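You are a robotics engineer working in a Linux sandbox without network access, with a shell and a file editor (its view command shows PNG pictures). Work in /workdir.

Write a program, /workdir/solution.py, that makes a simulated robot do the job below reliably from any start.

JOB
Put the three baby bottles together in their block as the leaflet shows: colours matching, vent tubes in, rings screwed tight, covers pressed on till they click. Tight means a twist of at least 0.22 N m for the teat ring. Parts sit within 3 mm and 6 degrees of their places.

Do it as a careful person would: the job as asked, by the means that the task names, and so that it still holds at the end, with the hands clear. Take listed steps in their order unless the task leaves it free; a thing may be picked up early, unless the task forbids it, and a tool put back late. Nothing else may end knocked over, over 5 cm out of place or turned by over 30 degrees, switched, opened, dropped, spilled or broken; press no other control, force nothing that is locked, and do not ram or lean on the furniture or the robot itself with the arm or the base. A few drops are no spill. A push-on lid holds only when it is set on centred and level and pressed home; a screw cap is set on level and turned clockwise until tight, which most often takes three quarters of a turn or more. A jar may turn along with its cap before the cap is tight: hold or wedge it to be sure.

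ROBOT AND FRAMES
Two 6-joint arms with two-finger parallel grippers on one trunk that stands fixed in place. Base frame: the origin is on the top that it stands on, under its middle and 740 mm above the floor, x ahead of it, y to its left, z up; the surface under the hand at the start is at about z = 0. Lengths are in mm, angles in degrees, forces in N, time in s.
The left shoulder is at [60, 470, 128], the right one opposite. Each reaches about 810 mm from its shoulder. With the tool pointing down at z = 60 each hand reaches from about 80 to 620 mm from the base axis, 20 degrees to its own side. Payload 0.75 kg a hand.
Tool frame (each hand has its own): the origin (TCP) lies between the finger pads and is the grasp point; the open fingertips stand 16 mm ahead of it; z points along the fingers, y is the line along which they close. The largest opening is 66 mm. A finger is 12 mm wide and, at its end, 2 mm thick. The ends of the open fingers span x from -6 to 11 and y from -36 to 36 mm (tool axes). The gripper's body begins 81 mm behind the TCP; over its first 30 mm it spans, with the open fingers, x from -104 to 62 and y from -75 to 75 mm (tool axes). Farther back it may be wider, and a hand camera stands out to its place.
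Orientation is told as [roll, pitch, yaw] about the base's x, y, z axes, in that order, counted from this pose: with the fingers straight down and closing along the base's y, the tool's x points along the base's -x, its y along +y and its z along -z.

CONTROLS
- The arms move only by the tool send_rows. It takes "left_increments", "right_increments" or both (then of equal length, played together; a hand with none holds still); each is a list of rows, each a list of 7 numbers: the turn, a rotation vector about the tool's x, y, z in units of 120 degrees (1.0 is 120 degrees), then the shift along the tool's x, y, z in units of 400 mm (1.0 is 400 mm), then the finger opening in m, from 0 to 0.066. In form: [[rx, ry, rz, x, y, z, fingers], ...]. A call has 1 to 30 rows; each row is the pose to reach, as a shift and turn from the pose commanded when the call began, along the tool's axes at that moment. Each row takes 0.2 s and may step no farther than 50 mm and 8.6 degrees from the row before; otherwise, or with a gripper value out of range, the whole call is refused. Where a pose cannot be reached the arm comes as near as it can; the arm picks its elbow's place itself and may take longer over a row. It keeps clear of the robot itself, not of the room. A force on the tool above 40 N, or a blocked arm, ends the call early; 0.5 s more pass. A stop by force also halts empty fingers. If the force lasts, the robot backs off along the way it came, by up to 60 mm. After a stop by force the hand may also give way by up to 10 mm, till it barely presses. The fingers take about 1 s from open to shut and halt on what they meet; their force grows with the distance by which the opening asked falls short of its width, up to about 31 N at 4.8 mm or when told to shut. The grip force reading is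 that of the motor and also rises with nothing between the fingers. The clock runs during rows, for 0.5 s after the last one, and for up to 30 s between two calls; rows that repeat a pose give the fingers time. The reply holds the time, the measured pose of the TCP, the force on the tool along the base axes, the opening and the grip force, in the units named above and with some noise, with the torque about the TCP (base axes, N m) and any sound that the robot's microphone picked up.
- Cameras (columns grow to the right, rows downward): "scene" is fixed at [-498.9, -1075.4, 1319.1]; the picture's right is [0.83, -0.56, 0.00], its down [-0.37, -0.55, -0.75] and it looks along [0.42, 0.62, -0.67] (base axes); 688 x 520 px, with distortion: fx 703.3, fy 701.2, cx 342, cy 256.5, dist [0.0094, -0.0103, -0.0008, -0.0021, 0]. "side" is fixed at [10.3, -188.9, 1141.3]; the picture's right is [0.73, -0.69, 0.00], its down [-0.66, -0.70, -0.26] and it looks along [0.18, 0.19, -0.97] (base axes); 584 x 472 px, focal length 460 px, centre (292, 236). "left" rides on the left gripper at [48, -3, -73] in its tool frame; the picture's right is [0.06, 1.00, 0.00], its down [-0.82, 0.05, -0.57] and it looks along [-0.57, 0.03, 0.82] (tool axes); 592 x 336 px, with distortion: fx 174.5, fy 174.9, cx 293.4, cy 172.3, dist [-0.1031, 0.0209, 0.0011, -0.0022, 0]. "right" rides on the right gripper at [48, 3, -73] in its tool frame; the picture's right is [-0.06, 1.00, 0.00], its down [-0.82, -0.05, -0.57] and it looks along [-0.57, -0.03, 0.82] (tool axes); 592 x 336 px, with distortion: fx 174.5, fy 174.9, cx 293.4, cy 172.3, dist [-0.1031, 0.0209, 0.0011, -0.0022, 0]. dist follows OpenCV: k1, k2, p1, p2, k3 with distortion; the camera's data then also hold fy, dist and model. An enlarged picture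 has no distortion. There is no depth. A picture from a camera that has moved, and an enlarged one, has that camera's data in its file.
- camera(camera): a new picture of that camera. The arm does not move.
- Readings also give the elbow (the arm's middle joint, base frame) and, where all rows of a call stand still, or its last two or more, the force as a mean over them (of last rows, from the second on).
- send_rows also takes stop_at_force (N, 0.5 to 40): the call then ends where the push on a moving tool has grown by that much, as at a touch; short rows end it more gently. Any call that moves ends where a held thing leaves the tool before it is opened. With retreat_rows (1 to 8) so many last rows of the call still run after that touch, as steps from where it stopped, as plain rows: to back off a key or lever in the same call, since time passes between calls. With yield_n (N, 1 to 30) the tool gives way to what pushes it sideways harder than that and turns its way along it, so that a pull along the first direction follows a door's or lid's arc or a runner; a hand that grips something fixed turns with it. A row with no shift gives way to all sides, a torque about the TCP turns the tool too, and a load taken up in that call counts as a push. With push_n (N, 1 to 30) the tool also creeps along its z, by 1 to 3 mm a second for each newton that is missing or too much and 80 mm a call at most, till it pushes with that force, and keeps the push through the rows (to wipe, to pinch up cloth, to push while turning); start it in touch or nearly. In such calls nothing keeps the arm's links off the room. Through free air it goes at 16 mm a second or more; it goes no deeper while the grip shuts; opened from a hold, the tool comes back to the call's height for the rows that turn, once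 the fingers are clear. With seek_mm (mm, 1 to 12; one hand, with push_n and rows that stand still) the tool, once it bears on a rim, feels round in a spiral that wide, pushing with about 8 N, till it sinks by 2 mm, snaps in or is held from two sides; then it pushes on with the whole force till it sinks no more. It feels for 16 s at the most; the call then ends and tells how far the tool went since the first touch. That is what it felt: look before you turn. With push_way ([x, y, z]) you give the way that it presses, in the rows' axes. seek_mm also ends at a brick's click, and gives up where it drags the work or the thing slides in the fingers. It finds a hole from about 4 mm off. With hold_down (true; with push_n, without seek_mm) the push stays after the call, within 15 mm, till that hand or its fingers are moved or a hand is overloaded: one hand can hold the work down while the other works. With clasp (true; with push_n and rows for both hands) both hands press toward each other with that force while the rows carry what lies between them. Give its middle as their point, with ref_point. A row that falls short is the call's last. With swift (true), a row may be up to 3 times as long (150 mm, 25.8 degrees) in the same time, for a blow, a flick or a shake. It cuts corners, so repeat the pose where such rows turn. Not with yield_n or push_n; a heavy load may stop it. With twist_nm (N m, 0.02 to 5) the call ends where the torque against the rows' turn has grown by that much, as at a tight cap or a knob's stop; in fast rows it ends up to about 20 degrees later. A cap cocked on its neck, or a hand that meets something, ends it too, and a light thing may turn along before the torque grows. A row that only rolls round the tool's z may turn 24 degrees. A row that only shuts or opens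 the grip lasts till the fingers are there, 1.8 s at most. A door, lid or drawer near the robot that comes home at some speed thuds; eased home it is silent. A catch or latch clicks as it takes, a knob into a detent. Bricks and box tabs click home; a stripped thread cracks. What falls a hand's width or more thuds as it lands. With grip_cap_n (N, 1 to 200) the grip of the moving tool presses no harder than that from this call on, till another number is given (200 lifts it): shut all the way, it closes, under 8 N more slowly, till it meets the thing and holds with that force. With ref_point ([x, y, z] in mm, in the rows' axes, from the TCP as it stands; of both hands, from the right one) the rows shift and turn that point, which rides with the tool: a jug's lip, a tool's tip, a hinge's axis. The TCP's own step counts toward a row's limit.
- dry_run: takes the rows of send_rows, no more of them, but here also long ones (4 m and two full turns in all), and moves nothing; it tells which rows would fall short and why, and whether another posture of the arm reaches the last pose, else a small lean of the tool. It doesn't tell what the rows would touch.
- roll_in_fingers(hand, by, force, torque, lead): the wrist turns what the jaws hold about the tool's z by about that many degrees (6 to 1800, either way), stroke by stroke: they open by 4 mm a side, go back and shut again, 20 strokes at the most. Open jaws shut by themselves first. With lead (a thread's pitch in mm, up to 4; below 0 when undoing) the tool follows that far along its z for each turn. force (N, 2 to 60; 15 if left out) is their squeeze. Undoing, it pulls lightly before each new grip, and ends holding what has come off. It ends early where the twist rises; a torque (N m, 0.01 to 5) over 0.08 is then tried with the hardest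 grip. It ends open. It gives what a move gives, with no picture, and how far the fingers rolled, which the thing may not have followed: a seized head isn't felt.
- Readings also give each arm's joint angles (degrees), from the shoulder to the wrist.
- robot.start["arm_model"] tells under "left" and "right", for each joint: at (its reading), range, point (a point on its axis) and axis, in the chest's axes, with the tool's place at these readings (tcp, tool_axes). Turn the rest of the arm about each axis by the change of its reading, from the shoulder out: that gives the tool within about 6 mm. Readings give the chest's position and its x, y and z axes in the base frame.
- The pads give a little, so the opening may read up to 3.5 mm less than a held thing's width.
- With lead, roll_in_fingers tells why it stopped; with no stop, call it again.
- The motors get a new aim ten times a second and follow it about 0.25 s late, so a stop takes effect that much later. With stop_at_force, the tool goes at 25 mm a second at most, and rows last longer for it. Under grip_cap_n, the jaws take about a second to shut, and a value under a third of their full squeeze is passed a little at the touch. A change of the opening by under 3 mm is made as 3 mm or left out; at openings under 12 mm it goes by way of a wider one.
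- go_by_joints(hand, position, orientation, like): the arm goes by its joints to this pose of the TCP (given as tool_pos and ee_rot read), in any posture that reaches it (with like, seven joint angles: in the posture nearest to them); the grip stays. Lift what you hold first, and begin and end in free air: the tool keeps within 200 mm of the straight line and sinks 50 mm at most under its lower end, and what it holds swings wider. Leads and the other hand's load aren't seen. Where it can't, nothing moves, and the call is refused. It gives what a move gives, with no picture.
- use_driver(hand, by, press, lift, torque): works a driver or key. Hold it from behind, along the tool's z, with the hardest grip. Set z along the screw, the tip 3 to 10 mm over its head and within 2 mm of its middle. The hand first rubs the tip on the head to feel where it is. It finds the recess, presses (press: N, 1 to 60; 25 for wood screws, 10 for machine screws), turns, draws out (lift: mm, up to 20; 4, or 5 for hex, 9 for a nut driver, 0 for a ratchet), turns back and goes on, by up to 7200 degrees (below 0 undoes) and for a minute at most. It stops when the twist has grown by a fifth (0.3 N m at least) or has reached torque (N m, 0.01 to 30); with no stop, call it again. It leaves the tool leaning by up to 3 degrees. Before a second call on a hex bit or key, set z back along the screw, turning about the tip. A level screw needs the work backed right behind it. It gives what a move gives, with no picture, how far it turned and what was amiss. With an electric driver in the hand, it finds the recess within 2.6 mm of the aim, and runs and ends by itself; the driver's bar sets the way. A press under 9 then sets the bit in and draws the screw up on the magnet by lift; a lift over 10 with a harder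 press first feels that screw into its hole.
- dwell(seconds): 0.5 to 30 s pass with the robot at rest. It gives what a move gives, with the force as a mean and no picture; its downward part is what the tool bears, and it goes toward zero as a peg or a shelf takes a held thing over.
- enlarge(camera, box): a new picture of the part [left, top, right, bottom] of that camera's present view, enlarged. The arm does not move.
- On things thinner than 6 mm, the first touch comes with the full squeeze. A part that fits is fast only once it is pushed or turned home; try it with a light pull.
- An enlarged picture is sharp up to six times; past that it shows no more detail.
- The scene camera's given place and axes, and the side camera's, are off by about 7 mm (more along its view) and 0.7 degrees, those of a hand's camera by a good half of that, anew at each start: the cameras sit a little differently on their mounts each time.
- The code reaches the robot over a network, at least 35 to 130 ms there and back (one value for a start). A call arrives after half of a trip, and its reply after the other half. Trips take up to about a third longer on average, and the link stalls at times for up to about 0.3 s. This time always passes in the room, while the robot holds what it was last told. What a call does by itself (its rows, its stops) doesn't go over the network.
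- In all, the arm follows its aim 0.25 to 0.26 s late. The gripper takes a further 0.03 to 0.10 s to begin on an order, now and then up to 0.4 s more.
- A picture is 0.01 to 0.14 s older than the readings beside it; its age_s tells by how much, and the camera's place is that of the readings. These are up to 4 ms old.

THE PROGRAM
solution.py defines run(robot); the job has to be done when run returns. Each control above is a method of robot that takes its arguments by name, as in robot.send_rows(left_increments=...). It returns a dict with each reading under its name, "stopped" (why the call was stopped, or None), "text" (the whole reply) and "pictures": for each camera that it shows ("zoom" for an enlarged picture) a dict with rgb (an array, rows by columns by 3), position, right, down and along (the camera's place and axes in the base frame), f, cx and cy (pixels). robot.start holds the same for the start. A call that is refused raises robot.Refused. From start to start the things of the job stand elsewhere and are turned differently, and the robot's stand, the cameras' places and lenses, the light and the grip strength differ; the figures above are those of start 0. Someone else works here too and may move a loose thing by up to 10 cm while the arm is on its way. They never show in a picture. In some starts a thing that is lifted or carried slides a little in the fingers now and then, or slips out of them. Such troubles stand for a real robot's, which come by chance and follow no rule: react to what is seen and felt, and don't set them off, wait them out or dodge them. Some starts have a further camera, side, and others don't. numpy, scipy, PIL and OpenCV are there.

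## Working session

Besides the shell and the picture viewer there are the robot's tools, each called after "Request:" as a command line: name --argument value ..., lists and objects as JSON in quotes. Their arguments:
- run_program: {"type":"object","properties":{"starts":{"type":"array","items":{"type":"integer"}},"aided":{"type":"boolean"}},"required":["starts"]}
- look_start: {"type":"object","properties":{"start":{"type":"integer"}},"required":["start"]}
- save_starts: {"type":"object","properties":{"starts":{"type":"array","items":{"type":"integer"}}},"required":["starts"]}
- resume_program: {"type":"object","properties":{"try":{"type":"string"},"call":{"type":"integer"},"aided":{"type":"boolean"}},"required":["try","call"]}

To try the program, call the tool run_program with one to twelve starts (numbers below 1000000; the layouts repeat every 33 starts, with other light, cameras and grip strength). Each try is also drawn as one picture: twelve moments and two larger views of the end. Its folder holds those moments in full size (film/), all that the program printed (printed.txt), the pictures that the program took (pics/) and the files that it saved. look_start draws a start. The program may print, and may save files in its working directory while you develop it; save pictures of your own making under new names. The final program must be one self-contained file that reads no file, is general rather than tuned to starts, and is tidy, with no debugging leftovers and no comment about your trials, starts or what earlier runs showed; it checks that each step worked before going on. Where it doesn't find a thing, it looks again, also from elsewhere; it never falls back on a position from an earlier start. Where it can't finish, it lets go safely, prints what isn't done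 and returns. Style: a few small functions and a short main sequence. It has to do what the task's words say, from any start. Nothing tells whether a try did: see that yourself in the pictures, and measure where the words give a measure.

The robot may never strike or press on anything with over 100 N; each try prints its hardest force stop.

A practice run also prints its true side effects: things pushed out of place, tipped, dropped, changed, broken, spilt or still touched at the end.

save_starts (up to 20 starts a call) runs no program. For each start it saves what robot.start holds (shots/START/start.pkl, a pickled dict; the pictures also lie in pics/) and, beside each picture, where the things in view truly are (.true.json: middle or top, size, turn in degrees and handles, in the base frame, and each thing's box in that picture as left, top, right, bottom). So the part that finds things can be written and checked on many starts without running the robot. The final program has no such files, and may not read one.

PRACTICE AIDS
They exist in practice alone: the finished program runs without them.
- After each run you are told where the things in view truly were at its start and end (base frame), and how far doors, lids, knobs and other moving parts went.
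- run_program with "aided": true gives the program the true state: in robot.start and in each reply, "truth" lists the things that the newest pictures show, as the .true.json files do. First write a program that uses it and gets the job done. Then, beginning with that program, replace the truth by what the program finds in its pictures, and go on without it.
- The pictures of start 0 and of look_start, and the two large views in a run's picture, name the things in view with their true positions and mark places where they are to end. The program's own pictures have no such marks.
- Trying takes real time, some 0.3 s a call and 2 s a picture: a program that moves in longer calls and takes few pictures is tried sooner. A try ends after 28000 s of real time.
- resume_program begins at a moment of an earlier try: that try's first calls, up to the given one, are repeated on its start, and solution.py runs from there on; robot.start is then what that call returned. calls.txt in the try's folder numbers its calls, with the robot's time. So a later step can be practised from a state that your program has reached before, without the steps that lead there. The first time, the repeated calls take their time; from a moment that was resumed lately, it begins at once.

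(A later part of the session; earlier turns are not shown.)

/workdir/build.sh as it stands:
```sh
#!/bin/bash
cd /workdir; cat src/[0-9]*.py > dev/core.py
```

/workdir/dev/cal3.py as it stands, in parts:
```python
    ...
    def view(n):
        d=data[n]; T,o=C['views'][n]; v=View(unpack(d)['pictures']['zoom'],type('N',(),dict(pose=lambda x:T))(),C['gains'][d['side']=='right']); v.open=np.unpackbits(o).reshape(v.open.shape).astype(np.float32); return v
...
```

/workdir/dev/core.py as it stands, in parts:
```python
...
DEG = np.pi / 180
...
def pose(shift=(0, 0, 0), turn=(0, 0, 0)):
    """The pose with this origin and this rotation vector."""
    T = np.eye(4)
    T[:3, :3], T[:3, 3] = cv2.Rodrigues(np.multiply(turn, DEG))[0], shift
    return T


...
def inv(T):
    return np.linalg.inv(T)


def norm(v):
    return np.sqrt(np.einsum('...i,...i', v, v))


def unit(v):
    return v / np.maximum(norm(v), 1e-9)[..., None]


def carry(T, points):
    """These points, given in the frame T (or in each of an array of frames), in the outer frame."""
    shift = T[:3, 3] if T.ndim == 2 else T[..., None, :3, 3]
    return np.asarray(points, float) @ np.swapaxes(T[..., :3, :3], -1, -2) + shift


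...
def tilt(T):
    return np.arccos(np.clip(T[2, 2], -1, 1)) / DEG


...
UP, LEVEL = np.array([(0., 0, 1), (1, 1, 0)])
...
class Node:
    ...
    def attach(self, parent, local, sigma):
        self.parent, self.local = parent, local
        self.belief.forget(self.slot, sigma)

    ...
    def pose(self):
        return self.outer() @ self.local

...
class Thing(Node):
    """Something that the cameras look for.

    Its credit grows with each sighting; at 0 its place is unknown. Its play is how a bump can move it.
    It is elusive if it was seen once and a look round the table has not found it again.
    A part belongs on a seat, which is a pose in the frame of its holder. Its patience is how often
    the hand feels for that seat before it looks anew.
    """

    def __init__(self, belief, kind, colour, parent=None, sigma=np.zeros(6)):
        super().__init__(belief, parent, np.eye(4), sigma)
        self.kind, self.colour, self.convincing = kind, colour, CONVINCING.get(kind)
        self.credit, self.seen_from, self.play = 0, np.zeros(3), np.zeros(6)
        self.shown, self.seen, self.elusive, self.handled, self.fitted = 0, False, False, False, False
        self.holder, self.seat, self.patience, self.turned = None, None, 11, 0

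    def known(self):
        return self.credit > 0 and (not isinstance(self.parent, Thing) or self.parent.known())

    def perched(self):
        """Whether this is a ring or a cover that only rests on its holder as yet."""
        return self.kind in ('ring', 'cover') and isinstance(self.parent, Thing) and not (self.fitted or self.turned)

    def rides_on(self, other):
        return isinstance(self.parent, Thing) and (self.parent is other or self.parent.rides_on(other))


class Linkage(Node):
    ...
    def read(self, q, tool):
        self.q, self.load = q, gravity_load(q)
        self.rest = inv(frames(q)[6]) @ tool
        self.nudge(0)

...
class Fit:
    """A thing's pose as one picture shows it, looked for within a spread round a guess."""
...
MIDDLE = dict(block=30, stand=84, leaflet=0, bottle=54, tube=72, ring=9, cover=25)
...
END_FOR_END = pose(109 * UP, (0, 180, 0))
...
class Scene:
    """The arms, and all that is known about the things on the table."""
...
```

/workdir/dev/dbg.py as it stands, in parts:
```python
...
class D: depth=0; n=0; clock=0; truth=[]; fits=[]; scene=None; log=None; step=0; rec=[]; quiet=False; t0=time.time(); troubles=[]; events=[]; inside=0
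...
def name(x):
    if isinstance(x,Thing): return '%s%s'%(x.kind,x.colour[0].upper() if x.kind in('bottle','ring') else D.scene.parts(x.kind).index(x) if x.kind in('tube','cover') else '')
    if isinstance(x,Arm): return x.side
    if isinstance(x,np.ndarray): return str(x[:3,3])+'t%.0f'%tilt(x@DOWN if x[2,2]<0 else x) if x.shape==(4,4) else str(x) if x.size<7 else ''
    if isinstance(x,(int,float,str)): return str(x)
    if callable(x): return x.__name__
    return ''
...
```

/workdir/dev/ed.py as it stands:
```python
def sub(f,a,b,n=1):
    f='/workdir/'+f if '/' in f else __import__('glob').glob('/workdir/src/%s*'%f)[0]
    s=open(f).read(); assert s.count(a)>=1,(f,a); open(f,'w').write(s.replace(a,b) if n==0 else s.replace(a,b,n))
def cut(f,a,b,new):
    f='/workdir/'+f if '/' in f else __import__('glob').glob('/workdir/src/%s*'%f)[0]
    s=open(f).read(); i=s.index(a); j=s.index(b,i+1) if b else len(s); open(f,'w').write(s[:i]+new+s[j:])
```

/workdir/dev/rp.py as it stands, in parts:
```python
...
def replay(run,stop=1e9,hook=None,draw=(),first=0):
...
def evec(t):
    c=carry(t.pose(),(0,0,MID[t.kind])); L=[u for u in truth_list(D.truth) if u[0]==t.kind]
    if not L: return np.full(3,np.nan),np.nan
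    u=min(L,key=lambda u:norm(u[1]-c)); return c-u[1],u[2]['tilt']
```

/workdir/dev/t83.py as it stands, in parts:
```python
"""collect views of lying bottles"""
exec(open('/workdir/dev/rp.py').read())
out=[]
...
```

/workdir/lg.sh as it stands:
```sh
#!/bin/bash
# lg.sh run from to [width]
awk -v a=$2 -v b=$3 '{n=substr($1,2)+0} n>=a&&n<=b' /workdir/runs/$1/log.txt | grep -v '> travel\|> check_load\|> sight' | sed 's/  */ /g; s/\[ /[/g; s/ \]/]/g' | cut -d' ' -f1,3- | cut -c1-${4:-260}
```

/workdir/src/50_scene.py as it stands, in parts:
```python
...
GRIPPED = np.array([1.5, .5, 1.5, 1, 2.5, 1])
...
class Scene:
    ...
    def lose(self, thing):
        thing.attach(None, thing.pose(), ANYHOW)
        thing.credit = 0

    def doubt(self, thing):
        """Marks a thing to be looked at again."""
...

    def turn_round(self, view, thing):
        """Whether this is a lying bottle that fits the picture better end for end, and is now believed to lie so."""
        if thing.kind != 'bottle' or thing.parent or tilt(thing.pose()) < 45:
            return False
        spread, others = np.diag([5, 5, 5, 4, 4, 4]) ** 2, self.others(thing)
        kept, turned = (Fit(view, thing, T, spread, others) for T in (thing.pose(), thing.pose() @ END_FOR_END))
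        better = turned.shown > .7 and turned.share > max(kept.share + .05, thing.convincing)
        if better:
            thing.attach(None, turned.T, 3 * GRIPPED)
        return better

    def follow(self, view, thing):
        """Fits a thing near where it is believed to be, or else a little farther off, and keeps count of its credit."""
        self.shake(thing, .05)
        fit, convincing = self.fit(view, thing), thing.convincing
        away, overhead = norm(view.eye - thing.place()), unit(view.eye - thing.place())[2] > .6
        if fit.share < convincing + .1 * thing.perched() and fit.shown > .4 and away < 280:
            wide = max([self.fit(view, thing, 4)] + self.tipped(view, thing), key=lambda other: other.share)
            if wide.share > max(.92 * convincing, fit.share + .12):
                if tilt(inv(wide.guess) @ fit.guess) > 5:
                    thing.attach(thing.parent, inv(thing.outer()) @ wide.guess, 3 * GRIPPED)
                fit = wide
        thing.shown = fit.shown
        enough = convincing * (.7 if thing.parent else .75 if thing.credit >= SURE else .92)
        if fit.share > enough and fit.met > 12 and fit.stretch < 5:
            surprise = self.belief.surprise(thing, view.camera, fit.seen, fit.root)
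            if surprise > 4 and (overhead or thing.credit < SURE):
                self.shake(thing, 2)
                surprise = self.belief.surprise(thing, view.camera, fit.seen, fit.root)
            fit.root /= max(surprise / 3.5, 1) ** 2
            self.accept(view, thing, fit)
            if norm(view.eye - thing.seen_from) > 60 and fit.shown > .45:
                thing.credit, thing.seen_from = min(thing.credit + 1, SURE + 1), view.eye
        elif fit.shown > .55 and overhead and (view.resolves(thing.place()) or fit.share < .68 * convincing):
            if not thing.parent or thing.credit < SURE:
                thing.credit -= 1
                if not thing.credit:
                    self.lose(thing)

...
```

View /workdir/v/a.png

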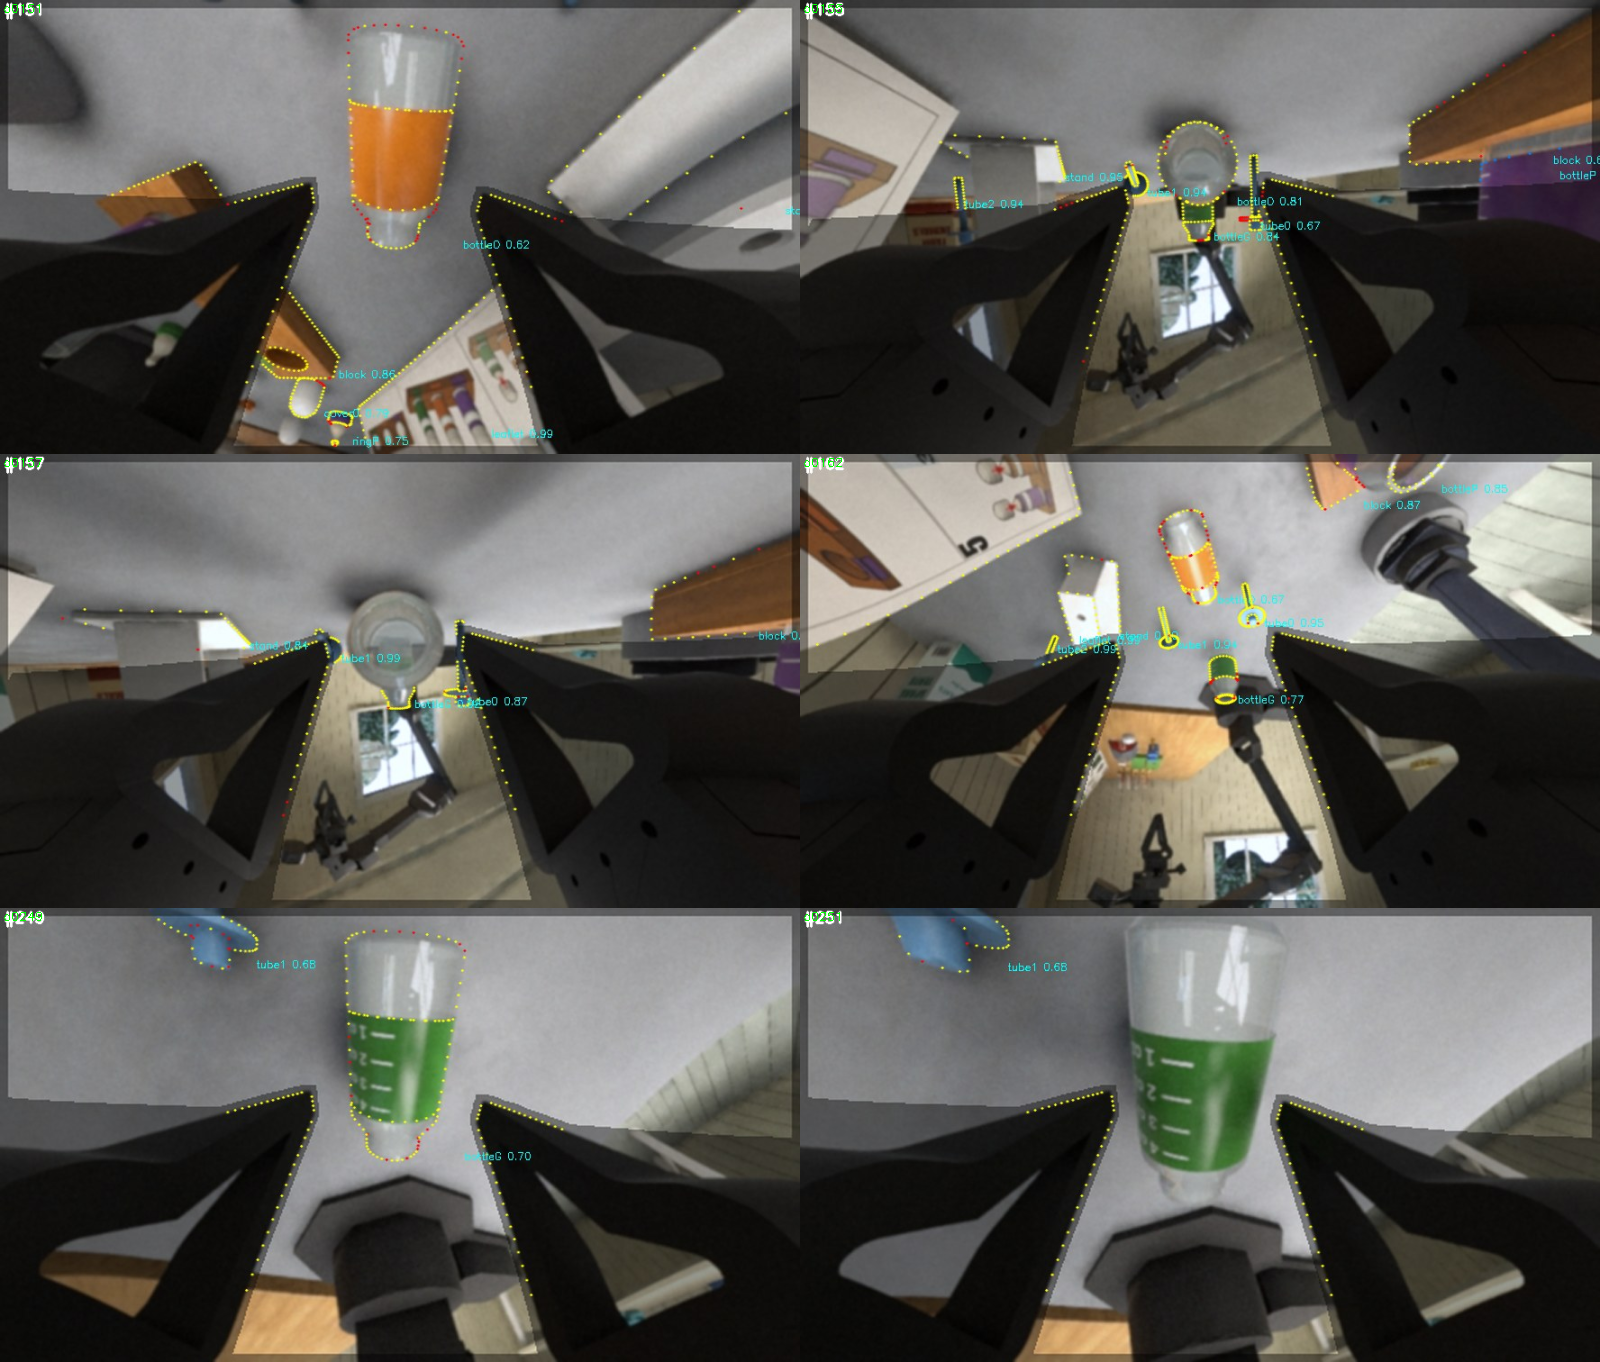

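```bash
cd /workdir; export OMP_NUM_THREADS=1 OPENBLAS_NUM_THREADS=1; ./build.sh; cat > dev/t84.py <<'E'
"""flip statistics without flipping"""
exec(open('/workdir/dev/rp.py').read())
rows=[]
def tr(self,view,thing):
    if thing.kind != 'bottle' or thing.parent or tilt(thing.pose()) < 45: return False
    spread, others = np.diag([5, 5, 5, 4, 4, 4]) ** 2, self.others(thing)
    kept, turned = (Fit(view, thing, T, spread, others) for T in (thing.pose(), thing.pose() @ END_FOR_END))
    eye=carry(inv(thing.pose()),view.eye)-54*UP
    if kept.shown>.5: rows.append((D.n,name(thing),np.arccos(unit(eye)[2])/DEG,norm(eye),view.focal[0],kept.share,kept.shown,turned.share,turned.shown))
    return False
Scene.turn_round=tr
replay(sys.argv[1],int(sys.argv[2]))
for r in rows: print('#%d %s a%3.0f d%3.0f f%3.0f kept %.2f v%.2f turned %.2f v%.2f'%r,'%+.2f'%(r[7]-r[5]),'<<<' if r[7]>r[5]+.02 else '')
E
(python3 dev/t84.py 059_start73 380 > /tmp/a73.txt 2>&1; python3 dev/t84.py 058_start70 380 > /tmp/a70.txt 2>&1) & (python3 dev/t84.py 059_start74 380 > /tmp/a74.txt 2>&1;  python3 dev/t84.py 059_start77 380 > /tmp/a77.txt 2>&1); wait; for i in 73 74 77 70; do echo == $i $(wc -l < /tmp/a$i.txt); grep '<<<' /tmp/a$i.txt; done; echo; cat /tmp/a74.txt | head -40
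```

```text
== 73 8
== 74 7
== 77 16
== 70 24

#73 bottleG a 99 d331 f307 kept 0.68 v1.00 turned 0.50 v1.00 -0.17 
#74 bottleG a 97 d329 f304 kept 0.69 v0.75 turned 0.56 v0.81 -0.13 
#76 bottleG a111 d323 f174 kept 0.62 v1.00 turned 0.58 v1.00 -0.04 
#77 bottleG a111 d323 f307 kept 0.70 v1.00 turned 0.55 v1.00 -0.15 
#78 bottleG a111 d323 f304 kept 0.69 v1.00 turned 0.55 v1.00 -0.13 
#80 bottleG a 84 d146 f174 kept 0.81 v1.00 turned 0.60 v1.00 -0.21 
#82 bottleG a 90 d108 f174 kept 0.85 v0.92 turned 0.51 v0.90 -0.33 
```

```bash
cd /workdir; cat /tmp/a73.txt; cat /tmp/a77.txt; cat /tmp/a70.txt
```

```text
Traceback (most recent call last):
  File "/workdir/dev/t84.py", line 12, in <module>
    replay(sys.argv[1],int(sys.argv[2]))
    ~~~~~~^^^^^^^^^^^^^^^^^^^^^^^^^^^^^^
  File "<string>", line 31, in replay
  File "core+dbg", line 1128, in look
  File "<string>", line 12, in reply
IndexError: list index out of range
#113 bottleG a 98 d332 f307 kept 0.65 v1.00 turned 0.56 v1.00 -0.08 
#114 bottleG a 97 d330 f304 kept 0.67 v0.73 turned 0.64 v0.81 -0.03 
#116 bottleG a112 d329 f174 kept 0.55 v1.00 turned 0.53 v1.00 -0.02 
#117 bottleG a112 d329 f307 kept 0.66 v1.00 turned 0.56 v1.00 -0.10 
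#118 bottleG a112 d329 f304 kept 0.65 v1.00 turned 0.54 v1.00 -0.11 
#120 bottleG a 86 d155 f174 kept 0.80 v1.00 turned 0.59 v1.00 -0.21 
#122 bottleG a 91 d119 f174 kept 0.76 v1.00 turned 0.54 v1.00 -0.23 
#178 bottleO a110 d375 f304 kept 0.82 v0.98 turned 0.72 v1.00 -0.10 
#180 bottleO a105 d332 f174 kept 0.75 v0.93 turned 0.63 v0.86 -0.12 
#181 bottleO a104 d333 f307 kept 0.75 v0.93 turned 0.65 v0.85 -0.11 
#182 bottleO a104 d334 f304 kept 0.77 v0.93 turned 0.66 v0.85 -0.11 
#184 bottleO a107 d154 f174 kept 0.74 v0.98 turned 0.54 v1.00 -0.20 
#186 bottleO a113 d118 f174 kept 0.74 v1.00 turned 0.56 v1.00 -0.17 
#198 bottleO a107 d155 f174 kept 0.77 v1.00 turned 0.62 v1.00 -0.15 
#201 bottleO a  9 d205 f174 kept 0.81 v1.00 turned 0.36 v1.00 -0.45 
#203 bottleO a  4 d171 f174 kept 0.70 v1.00 turned 0.65 v1.00 -0.05 
#82 bottleP a 79 d335 f307 kept 0.71 v0.78 turned 0.59 v0.69 -0.12 
#83 bottleP a 80 d335 f304 kept 0.70 v1.00 turned 0.54 v1.00 -0.16 
#85 bottleP a112 d330 f174 kept 0.50 v1.00 turned 0.46 v1.00 -0.04 
#86 bottleP a112 d330 f307 kept 0.47 v1.00 turned 0.42 v1.00 -0.06 
#105 bottleP a105 d152 f174 kept 0.61 v1.00 turned 0.44 v1.00 -0.17 
#107 bottleP a 83 d150 f174 kept 0.72 v1.00 turned 0.56 v1.00 -0.16 
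#109 bottleP a 88 d115 f174 kept 0.76 v1.00 turned 0.53 v1.00 -0.23 
#149 bottleO a 96 d316 f307 kept 0.68 v1.00 turned 0.62 v1.00 -0.07 
#150 bottleO a 97 d317 f304 kept 0.71 v1.00 turned 0.63 v1.00 -0.08 
#153 bottleO a 87 d328 f174 kept 0.72 v1.00 turned 0.59 v1.00 -0.13 
#154 bottleO a 87 d330 f307 kept 0.73 v1.00 turned 0.53 v1.00 -0.20 
#155 bottleO a 87 d330 f304 kept 0.75 v1.00 turned 0.51 v1.00 -0.24 
#158 bottleO a110 d153 f174 kept 0.70 v1.00 turned 0.59 v1.00 -0.11 
#160 bottleO a105 d115 f174 kept 0.73 v1.00 turned 0.55 v1.00 -0.17 
#200 bottleG a 81 d377 f307 kept 0.70 v1.00 turned 0.55 v1.00 -0.16 
#201 bottleG a 81 d378 f304 kept 0.67 v0.76 turned 0.57 v0.83 -0.10 
#203 bottleG a113 d349 f174 kept 0.68 v1.00 turned 0.59 v1.00 -0.10 
#204 bottleG a113 d349 f307 kept 0.75 v1.00 turned 0.57 v1.00 -0.18 
#205 bottleG a113 d349 f304 kept 0.74 v1.00 turned 0.56 v1.00 -0.18 
#208 bottleG a 71 d153 f174 kept 0.74 v1.00 turned 0.49 v1.00 -0.24 
#210 bottleG a 66 d112 f174 kept 0.74 v1.00 turned 0.44 v1.00 -0.30 
#222 bottleG a 72 d143 f174 kept 0.78 v1.00 turned 0.50 v1.00 -0.28 
#225 bottleG a 67 d156 f174 kept 0.72 v1.00 turned 0.49 v1.00 -0.23 
#227 bottleG a 72 d117 f174 kept 0.72 v1.00 turned 0.51 v1.00 -0.21 
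```

```bash
cd /workdir; export OMP_NUM_THREADS=1 OPENBLAS_NUM_THREADS=1; python3 dev/t84.py 059_start73 370 2>&1 | cut -c1-100
```

```text
#126 bottleO a120 d376 f307 kept 0.70 v1.00 turned 0.53 v0.98 -0.17 
#127 bottleO a120 d373 f304 kept 0.69 v1.00 turned 0.53 v0.98 -0.16 
#129 bottleO a 73 d348 f174 kept 0.66 v1.00 turned 0.65 v1.00 -0.01 
#130 bottleO a 73 d349 f307 kept 0.78 v1.00 turned 0.61 v1.00 -0.17 
#131 bottleO a 73 d349 f304 kept 0.76 v1.00 turned 0.58 v1.00 -0.18 
#136 bottleO a106 d140 f174 kept 0.68 v1.00 turned 0.59 v1.00 -0.09 
#138 bottleO a111 d105 f174 kept 0.70 v0.94 turned 0.56 v0.87 -0.14 
#151 bottleO a105 d142 f174 kept 0.50 v1.00 turned 0.51 v1.00 +0.01 
#155 bottleO a 10 d199 f174 kept 0.82 v1.00 turned 0.31 v1.00 -0.51 
#157 bottleO a  5 d164 f174 kept 0.84 v1.00 turned 0.92 v1.00 +0.09 <<<
#162 bottleO a 61 d343 f174 kept 0.63 v1.00 turned 0.67 v1.00 +0.03 <<<
#163 bottleO a 61 d343 f307 kept 0.71 v1.00 turned 0.60 v1.00 -0.11 
#164 bottleO a 61 d343 f304 kept 0.71 v1.00 turned 0.60 v1.00 -0.11 
#166 bottleO a  9 d199 f174 kept 0.86 v1.00 turned 0.45 v1.00 -0.41 
#168 bottleO a  5 d163 f174 kept 0.80 v1.00 turned 0.89 v1.00 +0.09 <<<
#173 bottleO a 61 d342 f174 kept 0.64 v1.00 turned 0.66 v1.00 +0.03 <<<
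#174 bottleO a 61 d342 f307 kept 0.71 v1.00 turned 0.60 v1.00 -0.11 
#175 bottleO a 61 d342 f304 kept 0.71 v1.00 turned 0.59 v1.00 -0.12 
#177 bottleO a  9 d199 f174 kept 0.85 v1.00 turned 0.39 v1.00 -0.46 
#184 bottleO a108 d324 f174 kept 0.68 v1.00 turned 0.64 v1.00 -0.03 
#185 bottleO a108 d324 f307 kept 0.77 v1.00 turned 0.68 v1.00 -0.09 
#186 bottleO a108 d324 f304 kept 0.77 v1.00 turned 0.73 v0.95 -0.04 
#190 bottleO a 11 d200 f174 kept 0.83 v1.00 turned 0.69 v1.00 -0.14 
#192 bottleO a  5 d164 f174 kept 0.81 v1.00 turned 0.87 v1.00 +0.05 <<<
#197 bottleO a 60 d343 f174 kept 0.71 v1.00 turned 0.66 v1.00 -0.05 
#198 bottleO a 60 d343 f307 kept 0.74 v1.00 turned 0.60 v1.00 -0.14 
#199 bottleO a 60 d343 f304 kept 0.75 v1.00 turned 0.61 v1.00 -0.14 
#201 bottleO a  9 d198 f174 kept 0.85 v1.00 turned 0.39 v1.00 -0.46 
#203 bottleO a  5 d165 f174 kept 0.81 v1.00 turned 0.87 v1.00 +0.06 <<<
#241 bottleG a103 d317 f307 kept 0.60 v0.93 turned 0.62 v0.94 +0.01 
#242 bottleG a103 d316 f304 kept 0.55 v1.00 turned 0.61 v1.00 +0.06 <<<
#244 bottleG a108 d320 f174 kept 0.61 v1.00 turned 0.65 v1.00 +0.05 <<<
#245 bottleG a108 d321 f307 kept 0.61 v1.00 turned 0.68 v1.00 +0.07 <<<
#246 bottleG a107 d321 f304 kept 0.64 v1.00 turned 0.68 v1.00 +0.04 <<<
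#249 bottleG a 75 d138 f174 kept 0.47 v1.00 turned 0.71 v1.00 +0.24 <<<
#251 bottleG a 69 d105 f174 kept 0.39 v1.00 turned 0.66 v1.00 +0.27 <<<
#257 bottleG a104 d320 f174 kept 0.61 v1.00 turned 0.60 v1.00 -0.02 
#258 bottleG a105 d320 f307 kept 0.57 v1.00 turned 0.60 v1.00 +0.03 <<<
#259 bottleG a104 d320 f304 kept 0.57 v1.00 turned 0.56 v1.00 -0.01 
#261 bottleG a 68 d145 f174 kept 0.61 v1.00 turned 0.73 v1.00 +0.13 <<<
#266 bottleG a105 d320 f174 kept 0.64 v1.00 turned 0.61 v1.00 -0.03 
#267 bottleG a105 d320 f307 kept 0.53 v1.00 turned 0.56 v1.00 +0.04 <<<
#268 bottleG a105 d320 f304 kept 0.55 v1.00 turned 0.60 v1.00 +0.05 <<<
#270 bottleG a107 d320 f174 kept 0.59 v1.00 turned 0.66 v1.00 +0.07 <<<
#271 bottleG a107 d320 f307 kept 0.63 v1.00 turned 0.68 v1.00 +0.05 <<<
#272 bottleG a107 d319 f304 kept 0.62 v1.00 turned 0.70 v1.00 +0.08 <<<
#275 bottleG a 75 d138 f174 kept 0.48 v1.00 turned 0.69 v1.00 +0.22 <<<
#277 bottleG a 69 d106 f174 kept 0.50 v1.00 turned 0.67 v0.95 +0.17 <<<
#290 bottleG a 74 d140 f174 kept 0.46 v1.00 turned 0.62 v1.00 +0.16 <<<
#294 bottleG a169 d199 f174 kept 0.56 v1.00 turned 0.80 v1.00 +0.25 <<<
#296 bottleG a175 d163 f174 kept 0.89 v1.00 turned 0.83 v1.00 -0.06 
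#303 bottleG a 72 d325 f174 kept 0.61 v1.00 turned 0.58 v1.00 -0.03 
#304 bottleG a 72 d326 f307 kept 0.60 v1.00 turned 0.67 v1.00 +0.08 <<<
#305 bottleG a 72 d326 f304 kept 0.63 v0.95 turned 0.66 v1.00 +0.04 <<<
#307 bottleG a 76 d322 f174 kept 0.54 v1.00 turned 0.54 v1.00 +0.00 
#308 bottleG a 76 d321 f307 kept 0.50 v1.00 turned 0.60 v1.00 +0.10 <<<
#309 bottleG a 76 d321 f304 kept 0.51 v1.00 turned 0.62 v1.00 +0.12 <<<
#313 bottleG a170 d199 f174 kept 0.58 v1.00 turned 0.84 v1.00 +0.26 <<<
#315 bottleG a175 d163 f174 kept 0.88 v1.00 turned 0.80 v1.00 -0.07 
#320 bottleG a108 d322 f174 kept 0.55 v1.00 turned 0.69 v1.00 +0.13 <<<
#321 bottleG a108 d322 f307 kept 0.58 v1.00 turned 0.76 v1.00 +0.18 <<<
#322 bottleG a108 d322 f304 kept 0.56 v1.00 turned 0.77 v1.00 +0.20 <<<
#324 bottleG a171 d197 f174 kept 0.65 v1.00 turned 0.80 v1.00 +0.14 <<<
#326 bottleG a176 d163 f174 kept 0.88 v1.00 turned 0.82 v1.00 -0.07 
#331 bottleG a108 d322 f174 kept 0.49 v1.00 turned 0.68 v1.00 +0.19 <<<
#332 bottleG a108 d322 f307 kept 0.57 v1.00 turned 0.74 v1.00 +0.17 <<<
#333 bottleG a108 d321 f304 kept 0.56 v1.00 turned 0.78 v1.00 +0.22 <<<
#335 bottleG a172 d197 f174 kept 0.64 v1.00 turned 0.86 v1.00 +0.21 <<<
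#337 bottleG a177 d163 f174 kept 0.90 v1.00 turned 0.84 v1.00 -0.06 
#342 bottleG a108 d324 f174 kept 0.54 v1.00 turned 0.70 v1.00 +0.16 <<<
#343 bottleG a108 d323 f307 kept 0.57 v1.00 turned 0.78 v1.00 +0.21 <<<
#344 bottleG a108 d323 f304 kept 0.57 v1.00 turned 0.78 v1.00 +0.21 <<<
#346 bottleG a172 d197 f174 kept 0.90 v1.00 turned 0.84 v1.00 -0.06 
#348 bottleG a177 d162 f174 kept 0.55 v0.93 turned 0.83 v1.00 +0.28 <<<
#355 bottleG a 72 d325 f174 kept 0.59 v1.00 turned 0.60 v1.00 +0.00 
#356 bottleG a 72 d325 f307 kept 0.60 v1.00 turned 0.68 v1.00 +0.08 <<<
#357 bottleG a 72 d326 f304 kept 0.65 v0.95 turned 0.68 v1.00 +0.03 <<<
#361 bottleG a171 d198 f174 kept 0.54 v1.00 turned 0.81 v1.00 +0.26 <<<
#363 bottleG a176 d163 f174 kept 0.88 v1.00 turned 0.83 v1.00 -0.05 
#368 bottleG a109 d322 f174 kept 0.50 v1.00 turned 0.70 v1.00 +0.20 <<<
#369 bottleG a108 d322 f307 kept 0.57 v1.00 turned 0.77 v1.00 +0.20 <<<
#370 bottleG a109 d322 f304 kept 0.59 v1.00 turned 0.75 v1.00 +0.16 <<<
```

```bash
cd /workdir; export OMP_NUM_THREADS=1 OPENBLAS_NUM_THREADS=1; cat > dev/t85.py <<'E'
"""flip statistics with the real turn_round"""
exec(open('/workdir/dev/rp.py').read())
rows=[]; tr0=Scene.turn_round
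def tr(self,view,thing):
    if thing.kind != 'bottle' or thing.parent or tilt(thing.pose()) < 45: return False
    spread, others = np.diag([5, 5, 5, 4, 4, 4]) ** 2, self.others(thing)
    kept, turned = (Fit(view, thing, T, spread, others) for T in (thing.pose(), thing.pose() @ END_FOR_END))
    eye=carry(inv(thing.pose()),view.eye)-54*UP; ax=thing.pose()[:2,2].round(1)
    r=tr0(self,view,thing)
    if kept.shown>.5: rows.append(((D.n,name(thing),np.arccos(unit(eye)[2])/DEG,norm(eye),view.focal[0],kept.share,kept.shown,turned.share,turned.shown),ax,r,evec(thing)[0].round(),getattr(thing,'backward',0)))
    return r
Scene.turn_round=tr
replay(sys.argv[1],int(sys.argv[2]))
for r,ax,f,e,b in rows:
    if r[0]>int(sys.argv[3]): print('#%d %s a%3.0f d%3.0f f%3.0f kept %.2f v%.2f turned %.2f v%.2f'%r,'%+.2f'%(r[7]-r[5]),ax,e,'%.2f'%b,'FLIP' if f else '')
E
python3 dev/t85.py 059_start73 300 230; ./lg.sh 059_start73 238 262 170 | grep -v '^#[0-9]* \. '
```

```text
#241 bottleG a 78 d319 f307 kept 0.61 v0.94 turned 0.62 v0.93 +0.01 [-0.5  0.9] [ 1.  4. -1.] 0.00 
#242 bottleG a 79 d319 f304 kept 0.61 v1.00 turned 0.57 v1.00 -0.04 [-0.5  0.9] [ 0.  4. -1.] 0.00 
#244 bottleG a 74 d323 f174 kept 0.66 v1.00 turned 0.60 v1.00 -0.05 [-0.5  0.9] [ 1.  4. -2.] 0.00 
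#245 bottleG a 74 d324 f307 kept 0.67 v1.00 turned 0.63 v1.00 -0.05 [-0.5  0.9] [ 1.  4. -2.] 0.00 
#246 bottleG a 74 d324 f304 kept 0.70 v1.00 turned 0.62 v1.00 -0.07 [-0.5  0.9] [ 1.  4. -2.] 0.00 
#249 bottleG a105 d140 f174 kept 0.69 v1.00 turned 0.48 v1.00 -0.21 [-0.5  0.9] [ 1.  4. -3.] 0.00 
#251 bottleG a112 d105 f174 kept 0.48 v0.95 turned 0.56 v0.87 +0.08 [-0.5  0.9] [ 1.  5. -1.] 0.00 
#257 bottleG a 77 d322 f174 kept 0.60 v1.00 turned 0.63 v1.00 +0.02 [-0.5  0.9] [ 1.  5. -1.] 0.00 
#258 bottleG a 77 d322 f307 kept 0.57 v1.00 turned 0.58 v1.00 +0.01 [-0.5  0.9] [ 1.  4. -1.] 0.00 
#259 bottleG a 77 d322 f304 kept 0.58 v1.00 turned 0.59 v1.00 +0.01 [-0.5  0.9] [ 1.  4. -1.] 0.00 
#261 bottleG a113 d145 f174 kept 0.72 v1.00 turned 0.63 v1.00 -0.08 [-0.5  0.9] [ 1.  4. -1.] 0.00 
#266 bottleG a 77 d321 f174 kept 0.61 v1.00 turned 0.64 v1.00 +0.03 [-0.5  0.9] [ 1.  4. -1.] 0.00 
#267 bottleG a 77 d321 f307 kept 0.57 v1.00 turned 0.54 v1.00 -0.02 [-0.5  0.9] [ 1.  4. -1.] 0.00 
#268 bottleG a 77 d321 f304 kept 0.60 v1.00 turned 0.57 v1.00 -0.04 [-0.5  0.9] [ 1.  4. -1.] 0.00 
#270 bottleG a 74 d322 f174 kept 0.67 v1.00 turned 0.58 v1.00 -0.09 [-0.5  0.9] [ 1.  4. -1.] 0.00 
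#271 bottleG a 74 d322 f307 kept 0.65 v1.00 turned 0.63 v1.00 -0.02 [-0.5  0.9] [ 1.  4. -1.] 0.00 
#272 bottleG a 74 d322 f304 kept 0.64 v1.00 turned 0.62 v1.00 -0.02 [-0.5  0.9] [ 1.  4. -1.] 0.00 
#275 bottleG a106 d139 f174 kept 0.70 v1.00 turned 0.50 v1.00 -0.20 [-0.5  0.9] [ 1.  4. -1.] 0.00 
#277 bottleG a112 d106 f174 kept 0.66 v0.95 turned 0.54 v0.90 -0.12 [-0.5  0.9] [ 1.  4. -1.] 0.00 
#290 bottleG a105 d140 f174 kept 0.62 v1.00 turned 0.39 v1.00 -0.23 [ 0.5 -0.9] [ 7.  4. -1.] 0.00 
#294 bottleG a 10 d200 f174 kept 0.83 v1.00 turned 0.52 v1.00 -0.30 [ 0.5 -0.9] [ 4.  4. -0.] 0.00 
#296 bottleG a  6 d165 f174 kept 0.84 v1.00 turned 0.87 v1.00 +0.04 [ 0.5 -0.9] [ 5.  4. -1.] 0.00 
#238 > fit_next bottle
#238 > inspect [178.3 266.6 0.] 45 270
#240 look l bottleG(c0>1) 0.63 v1.0 s0.6 [203. 236.4 25.2] e[0 5 -1] t90/90
#241 look l 
#242 look l 
#242 > inspect [177. 283.6 0.] -45 270
#244 look l 
#245 look l 
#246 look l 
#246 > install bottleG block
#246 > pick left bottleG [175.8 289.9 34.4]t10 [0. 0. 55.]
#246 > reach_for left bottleG [175.8 289.9 34.4]t10 66
#249 look l bottleG 0.70 v1.0 s1.2 [203.2 236.1 25.8] e[0 5 -1] t90/90
#251 look l 
#251 !! TROUBLE a bottle is not where it was
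#251 > recover 
#252 > let_go left
#254 > fit_next bottle
#254 > inspect [176.8 284.8 0.] 45 270
#257 look l bottleG 0.62 v1.0 s0.4 [150.8 332.7 29.3] e[1 3 0] t92/90
#258 look l bottleG 0.57 v1.0 s1.1 [150.1 332.7 30.] e[1 3 1] t92/90
#259 look l bottleG 0.58 v1.0 s0.6 [149.9 332.6 29.9] e[1 3 1] t92/90
#259 > install bottleG block
#259 > pick left bottleG [185.2 268.2 34.5]t37 [0. 0. 55.]
#259 > reach_for left bottleG [185.2 268.2 34.5]t37 66
#261 look l 
#261 !! TROUBLE a bottle is not where it was
#261 > recover 
#262 > let_go left
```

```bash
cd /workdir/dev; cat > /tmp/e1.py <<'E'
from ed import *
cut('50','    def turn_round(','    def follow(','''    def turn_round(self, view, thing):
        """Whether this is a lying bottle that the views from its side show end for end; it is then believed so."""
        side_on = abs(unit(carry(inv(thing.pose()), view.eye) - MIDDLE['bottle'] * UP)[2]) < .6
        if thing.kind != 'bottle' or thing.parent or tilt(thing.pose()) < 45 or not side_on:
            return False
        spread, others = np.diag([5, 5, 5, 4, 4, 4]) ** 2, self.others(thing)
        kept, turned = (Fit(view, thing, T, spread, others) for T in (thing.pose(), thing.pose() @ END_FOR_END))
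        if min(kept.shown, turned.shown) > .7 and max(kept.share, turned.share) > thing.convincing:
            thing.backing = min(thing.backing + kept.share - turned.share, .3)
        if thing.backing > -.05:
            return False
        thing.attach(None, turned.T, 3 * GRIPPED)
        thing.backing = -thing.backing
        return True

''')
sub('50','''        thing.credit = 0

    def doubt''','''        thing.credit = thing.backing = 0

    def doubt''')
sub('10','''    It is elusive if it was seen once and a look round the table has not found it again.
''','''    It is elusive if it was seen once and a look round the table has not found it again.
    Its backing is how much better it has fitted the pictures as it is believed to lie than end for end.
''')
sub('10','self.credit, self.seen_from, self.play = 0, np.zeros(3), np.zeros(6)','self.credit, self.backing, self.seen_from, self.play = 0, 0, np.zeros(3), np.zeros(6)')
E
cat ed.py; PYTHONPATH=. python3 /tmp/e1.py; cd ..; ./build.sh; grep -n "def follow" -B3 src/50_scene.py;  export OMP_NUM_THREADS=1 OPENBLAS_NUM_THREADS=1; python3 dev/t85.py 059_start73 300 120 | cut -c1-120 | awk 'NR%2==0 || /FLIP/'
```

```text
def sub(f,a,b,n=1):
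    f='/workdir/'+f if '/' in f else __import__('glob').glob('/workdir/src/%s*'%f)[0]
    s=open(f).read(); assert s.count(a)>=1,(f,a); open(f,'w').write(s.replace(a,b) if n==0 else s.replace(a,b,n))
def cut(f,a,b,new):
    f='/workdir/'+f if '/' in f else __import__('glob').glob('/workdir/src/%s*'%f)[0]
    s=open(f).read(); i=s.index(a); j=s.index(b,i+1) if b else len(s); open(f,'w').write(s[:i]+new+s[j:])
112-        thing.backing = -thing.backing
113-        return True
114-
115:    def follow(self, view, thing):
#127 bottleO a120 d373 f304 kept 0.69 v1.00 turned 0.53 v0.98 -0.16 [-0.8  0.6] [ 3.  3. -1.] 0.00 
#130 bottleO a 73 d349 f307 kept 0.78 v1.00 turned 0.61 v1.00 -0.17 [-0.8  0.6] [ 2.  3. -1.] 0.00 
#136 bottleO a106 d140 f174 kept 0.68 v1.00 turned 0.59 v1.00 -0.09 [-0.8  0.6] [ 2.  3. -1.] 0.00 
#151 bottleO a105 d142 f174 kept 0.50 v1.00 turned 0.51 v1.00 +0.01 [ 0.5 -0.9] [ 3.  3. -1.] 0.00 
#157 bottleO a  5 d164 f174 kept 0.84 v1.00 turned 0.92 v1.00 +0.09 [ 0.5 -0.9] [ 3.  3. -1.] 0.00 
#163 bottleO a 61 d343 f307 kept 0.71 v1.00 turned 0.60 v1.00 -0.11 [ 0.5 -0.9] [ 3.  3. -1.] 0.00 
#166 bottleO a  9 d199 f174 kept 0.86 v1.00 turned 0.45 v1.00 -0.41 [ 0.5 -0.9] [ 3.  3. -1.] 0.00 
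#173 bottleO a 61 d342 f174 kept 0.64 v1.00 turned 0.66 v1.00 +0.03 [ 0.5 -0.9] [ 3.  3. -0.] 0.00 
#175 bottleO a 61 d342 f304 kept 0.71 v1.00 turned 0.59 v1.00 -0.12 [ 0.5 -0.9] [ 3.  3. -1.] 0.00 
#184 bottleO a108 d324 f174 kept 0.68 v1.00 turned 0.64 v1.00 -0.03 [ 0.5 -0.9] [ 3.  3. -0.] 0.00 
#186 bottleO a108 d324 f304 kept 0.77 v1.00 turned 0.73 v0.95 -0.04 [ 0.5 -0.9] [ 3.  3. -1.] 0.00 
#192 bottleO a  5 d164 f174 kept 0.81 v1.00 turned 0.87 v1.00 +0.05 [ 0.5 -0.9] [ 3.  3. -1.] 0.00 
#198 bottleO a 60 d343 f307 kept 0.74 v1.00 turned 0.60 v1.00 -0.14 [ 0.5 -0.9] [ 3.  2. -1.] 0.00 
#201 bottleO a  9 d198 f174 kept 0.85 v1.00 turned 0.39 v1.00 -0.46 [ 0.5 -0.9] [ 3.  2. -1.] 0.00 
#241 bottleG a103 d317 f307 kept 0.60 v0.93 turned 0.62 v0.94 +0.01 [ 0.5 -0.9] [2. 2. 0.] 0.00 
#242 bottleG a103 d316 f304 kept 0.55 v1.00 turned 0.61 v1.00 +0.06 [ 0.5 -0.9] [ 2.  4. -2.] 0.00 FLIP
#244 bottleG a 74 d323 f174 kept 0.66 v1.00 turned 0.61 v1.00 -0.05 [-0.5  0.9] [ 2.  4. -2.] 0.00 
#246 bottleG a 74 d325 f304 kept 0.71 v1.00 turned 0.63 v1.00 -0.08 [-0.5  0.9] [ 2.  3. -3.] 0.00 
#251 bottleG a111 d105 f174 kept 0.68 v0.93 turned 0.54 v0.88 -0.14 [-0.5  0.9] [ 2.  4. -1.] 0.00 
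#258 bottleG a 76 d322 f307 kept 0.59 v1.00 turned 0.55 v1.00 -0.04 [-0.5  0.9] [ 2.  4. -1.] 0.00 
#261 bottleG a113 d146 f174 kept 0.72 v1.00 turned 0.63 v1.00 -0.08 [-0.5  0.9] [ 2.  4. -1.] 0.00 
#267 bottleG a 76 d321 f307 kept 0.58 v1.00 turned 0.54 v1.00 -0.04 [-0.5  0.9] [ 2.  4. -1.] 0.00 
#270 bottleG a 74 d322 f174 kept 0.65 v1.00 turned 0.59 v1.00 -0.06 [-0.5  0.9] [ 2.  4. -1.] 0.00 
#272 bottleG a 74 d322 f304 kept 0.64 v1.00 turned 0.62 v1.00 -0.02 [-0.5  0.9] [ 2.  4. -1.] 0.00 
#277 bottleG a111 d106 f174 kept 0.61 v1.00 turned 0.54 v0.90 -0.08 [-0.5  0.9] [ 2.  4. -1.] 0.00 
#294 bottleG a 10 d200 f174 kept 0.82 v1.00 turned 0.54 v1.00 -0.28 [ 0.5 -0.9] [ 5.  3. -0.] 0.00 
```

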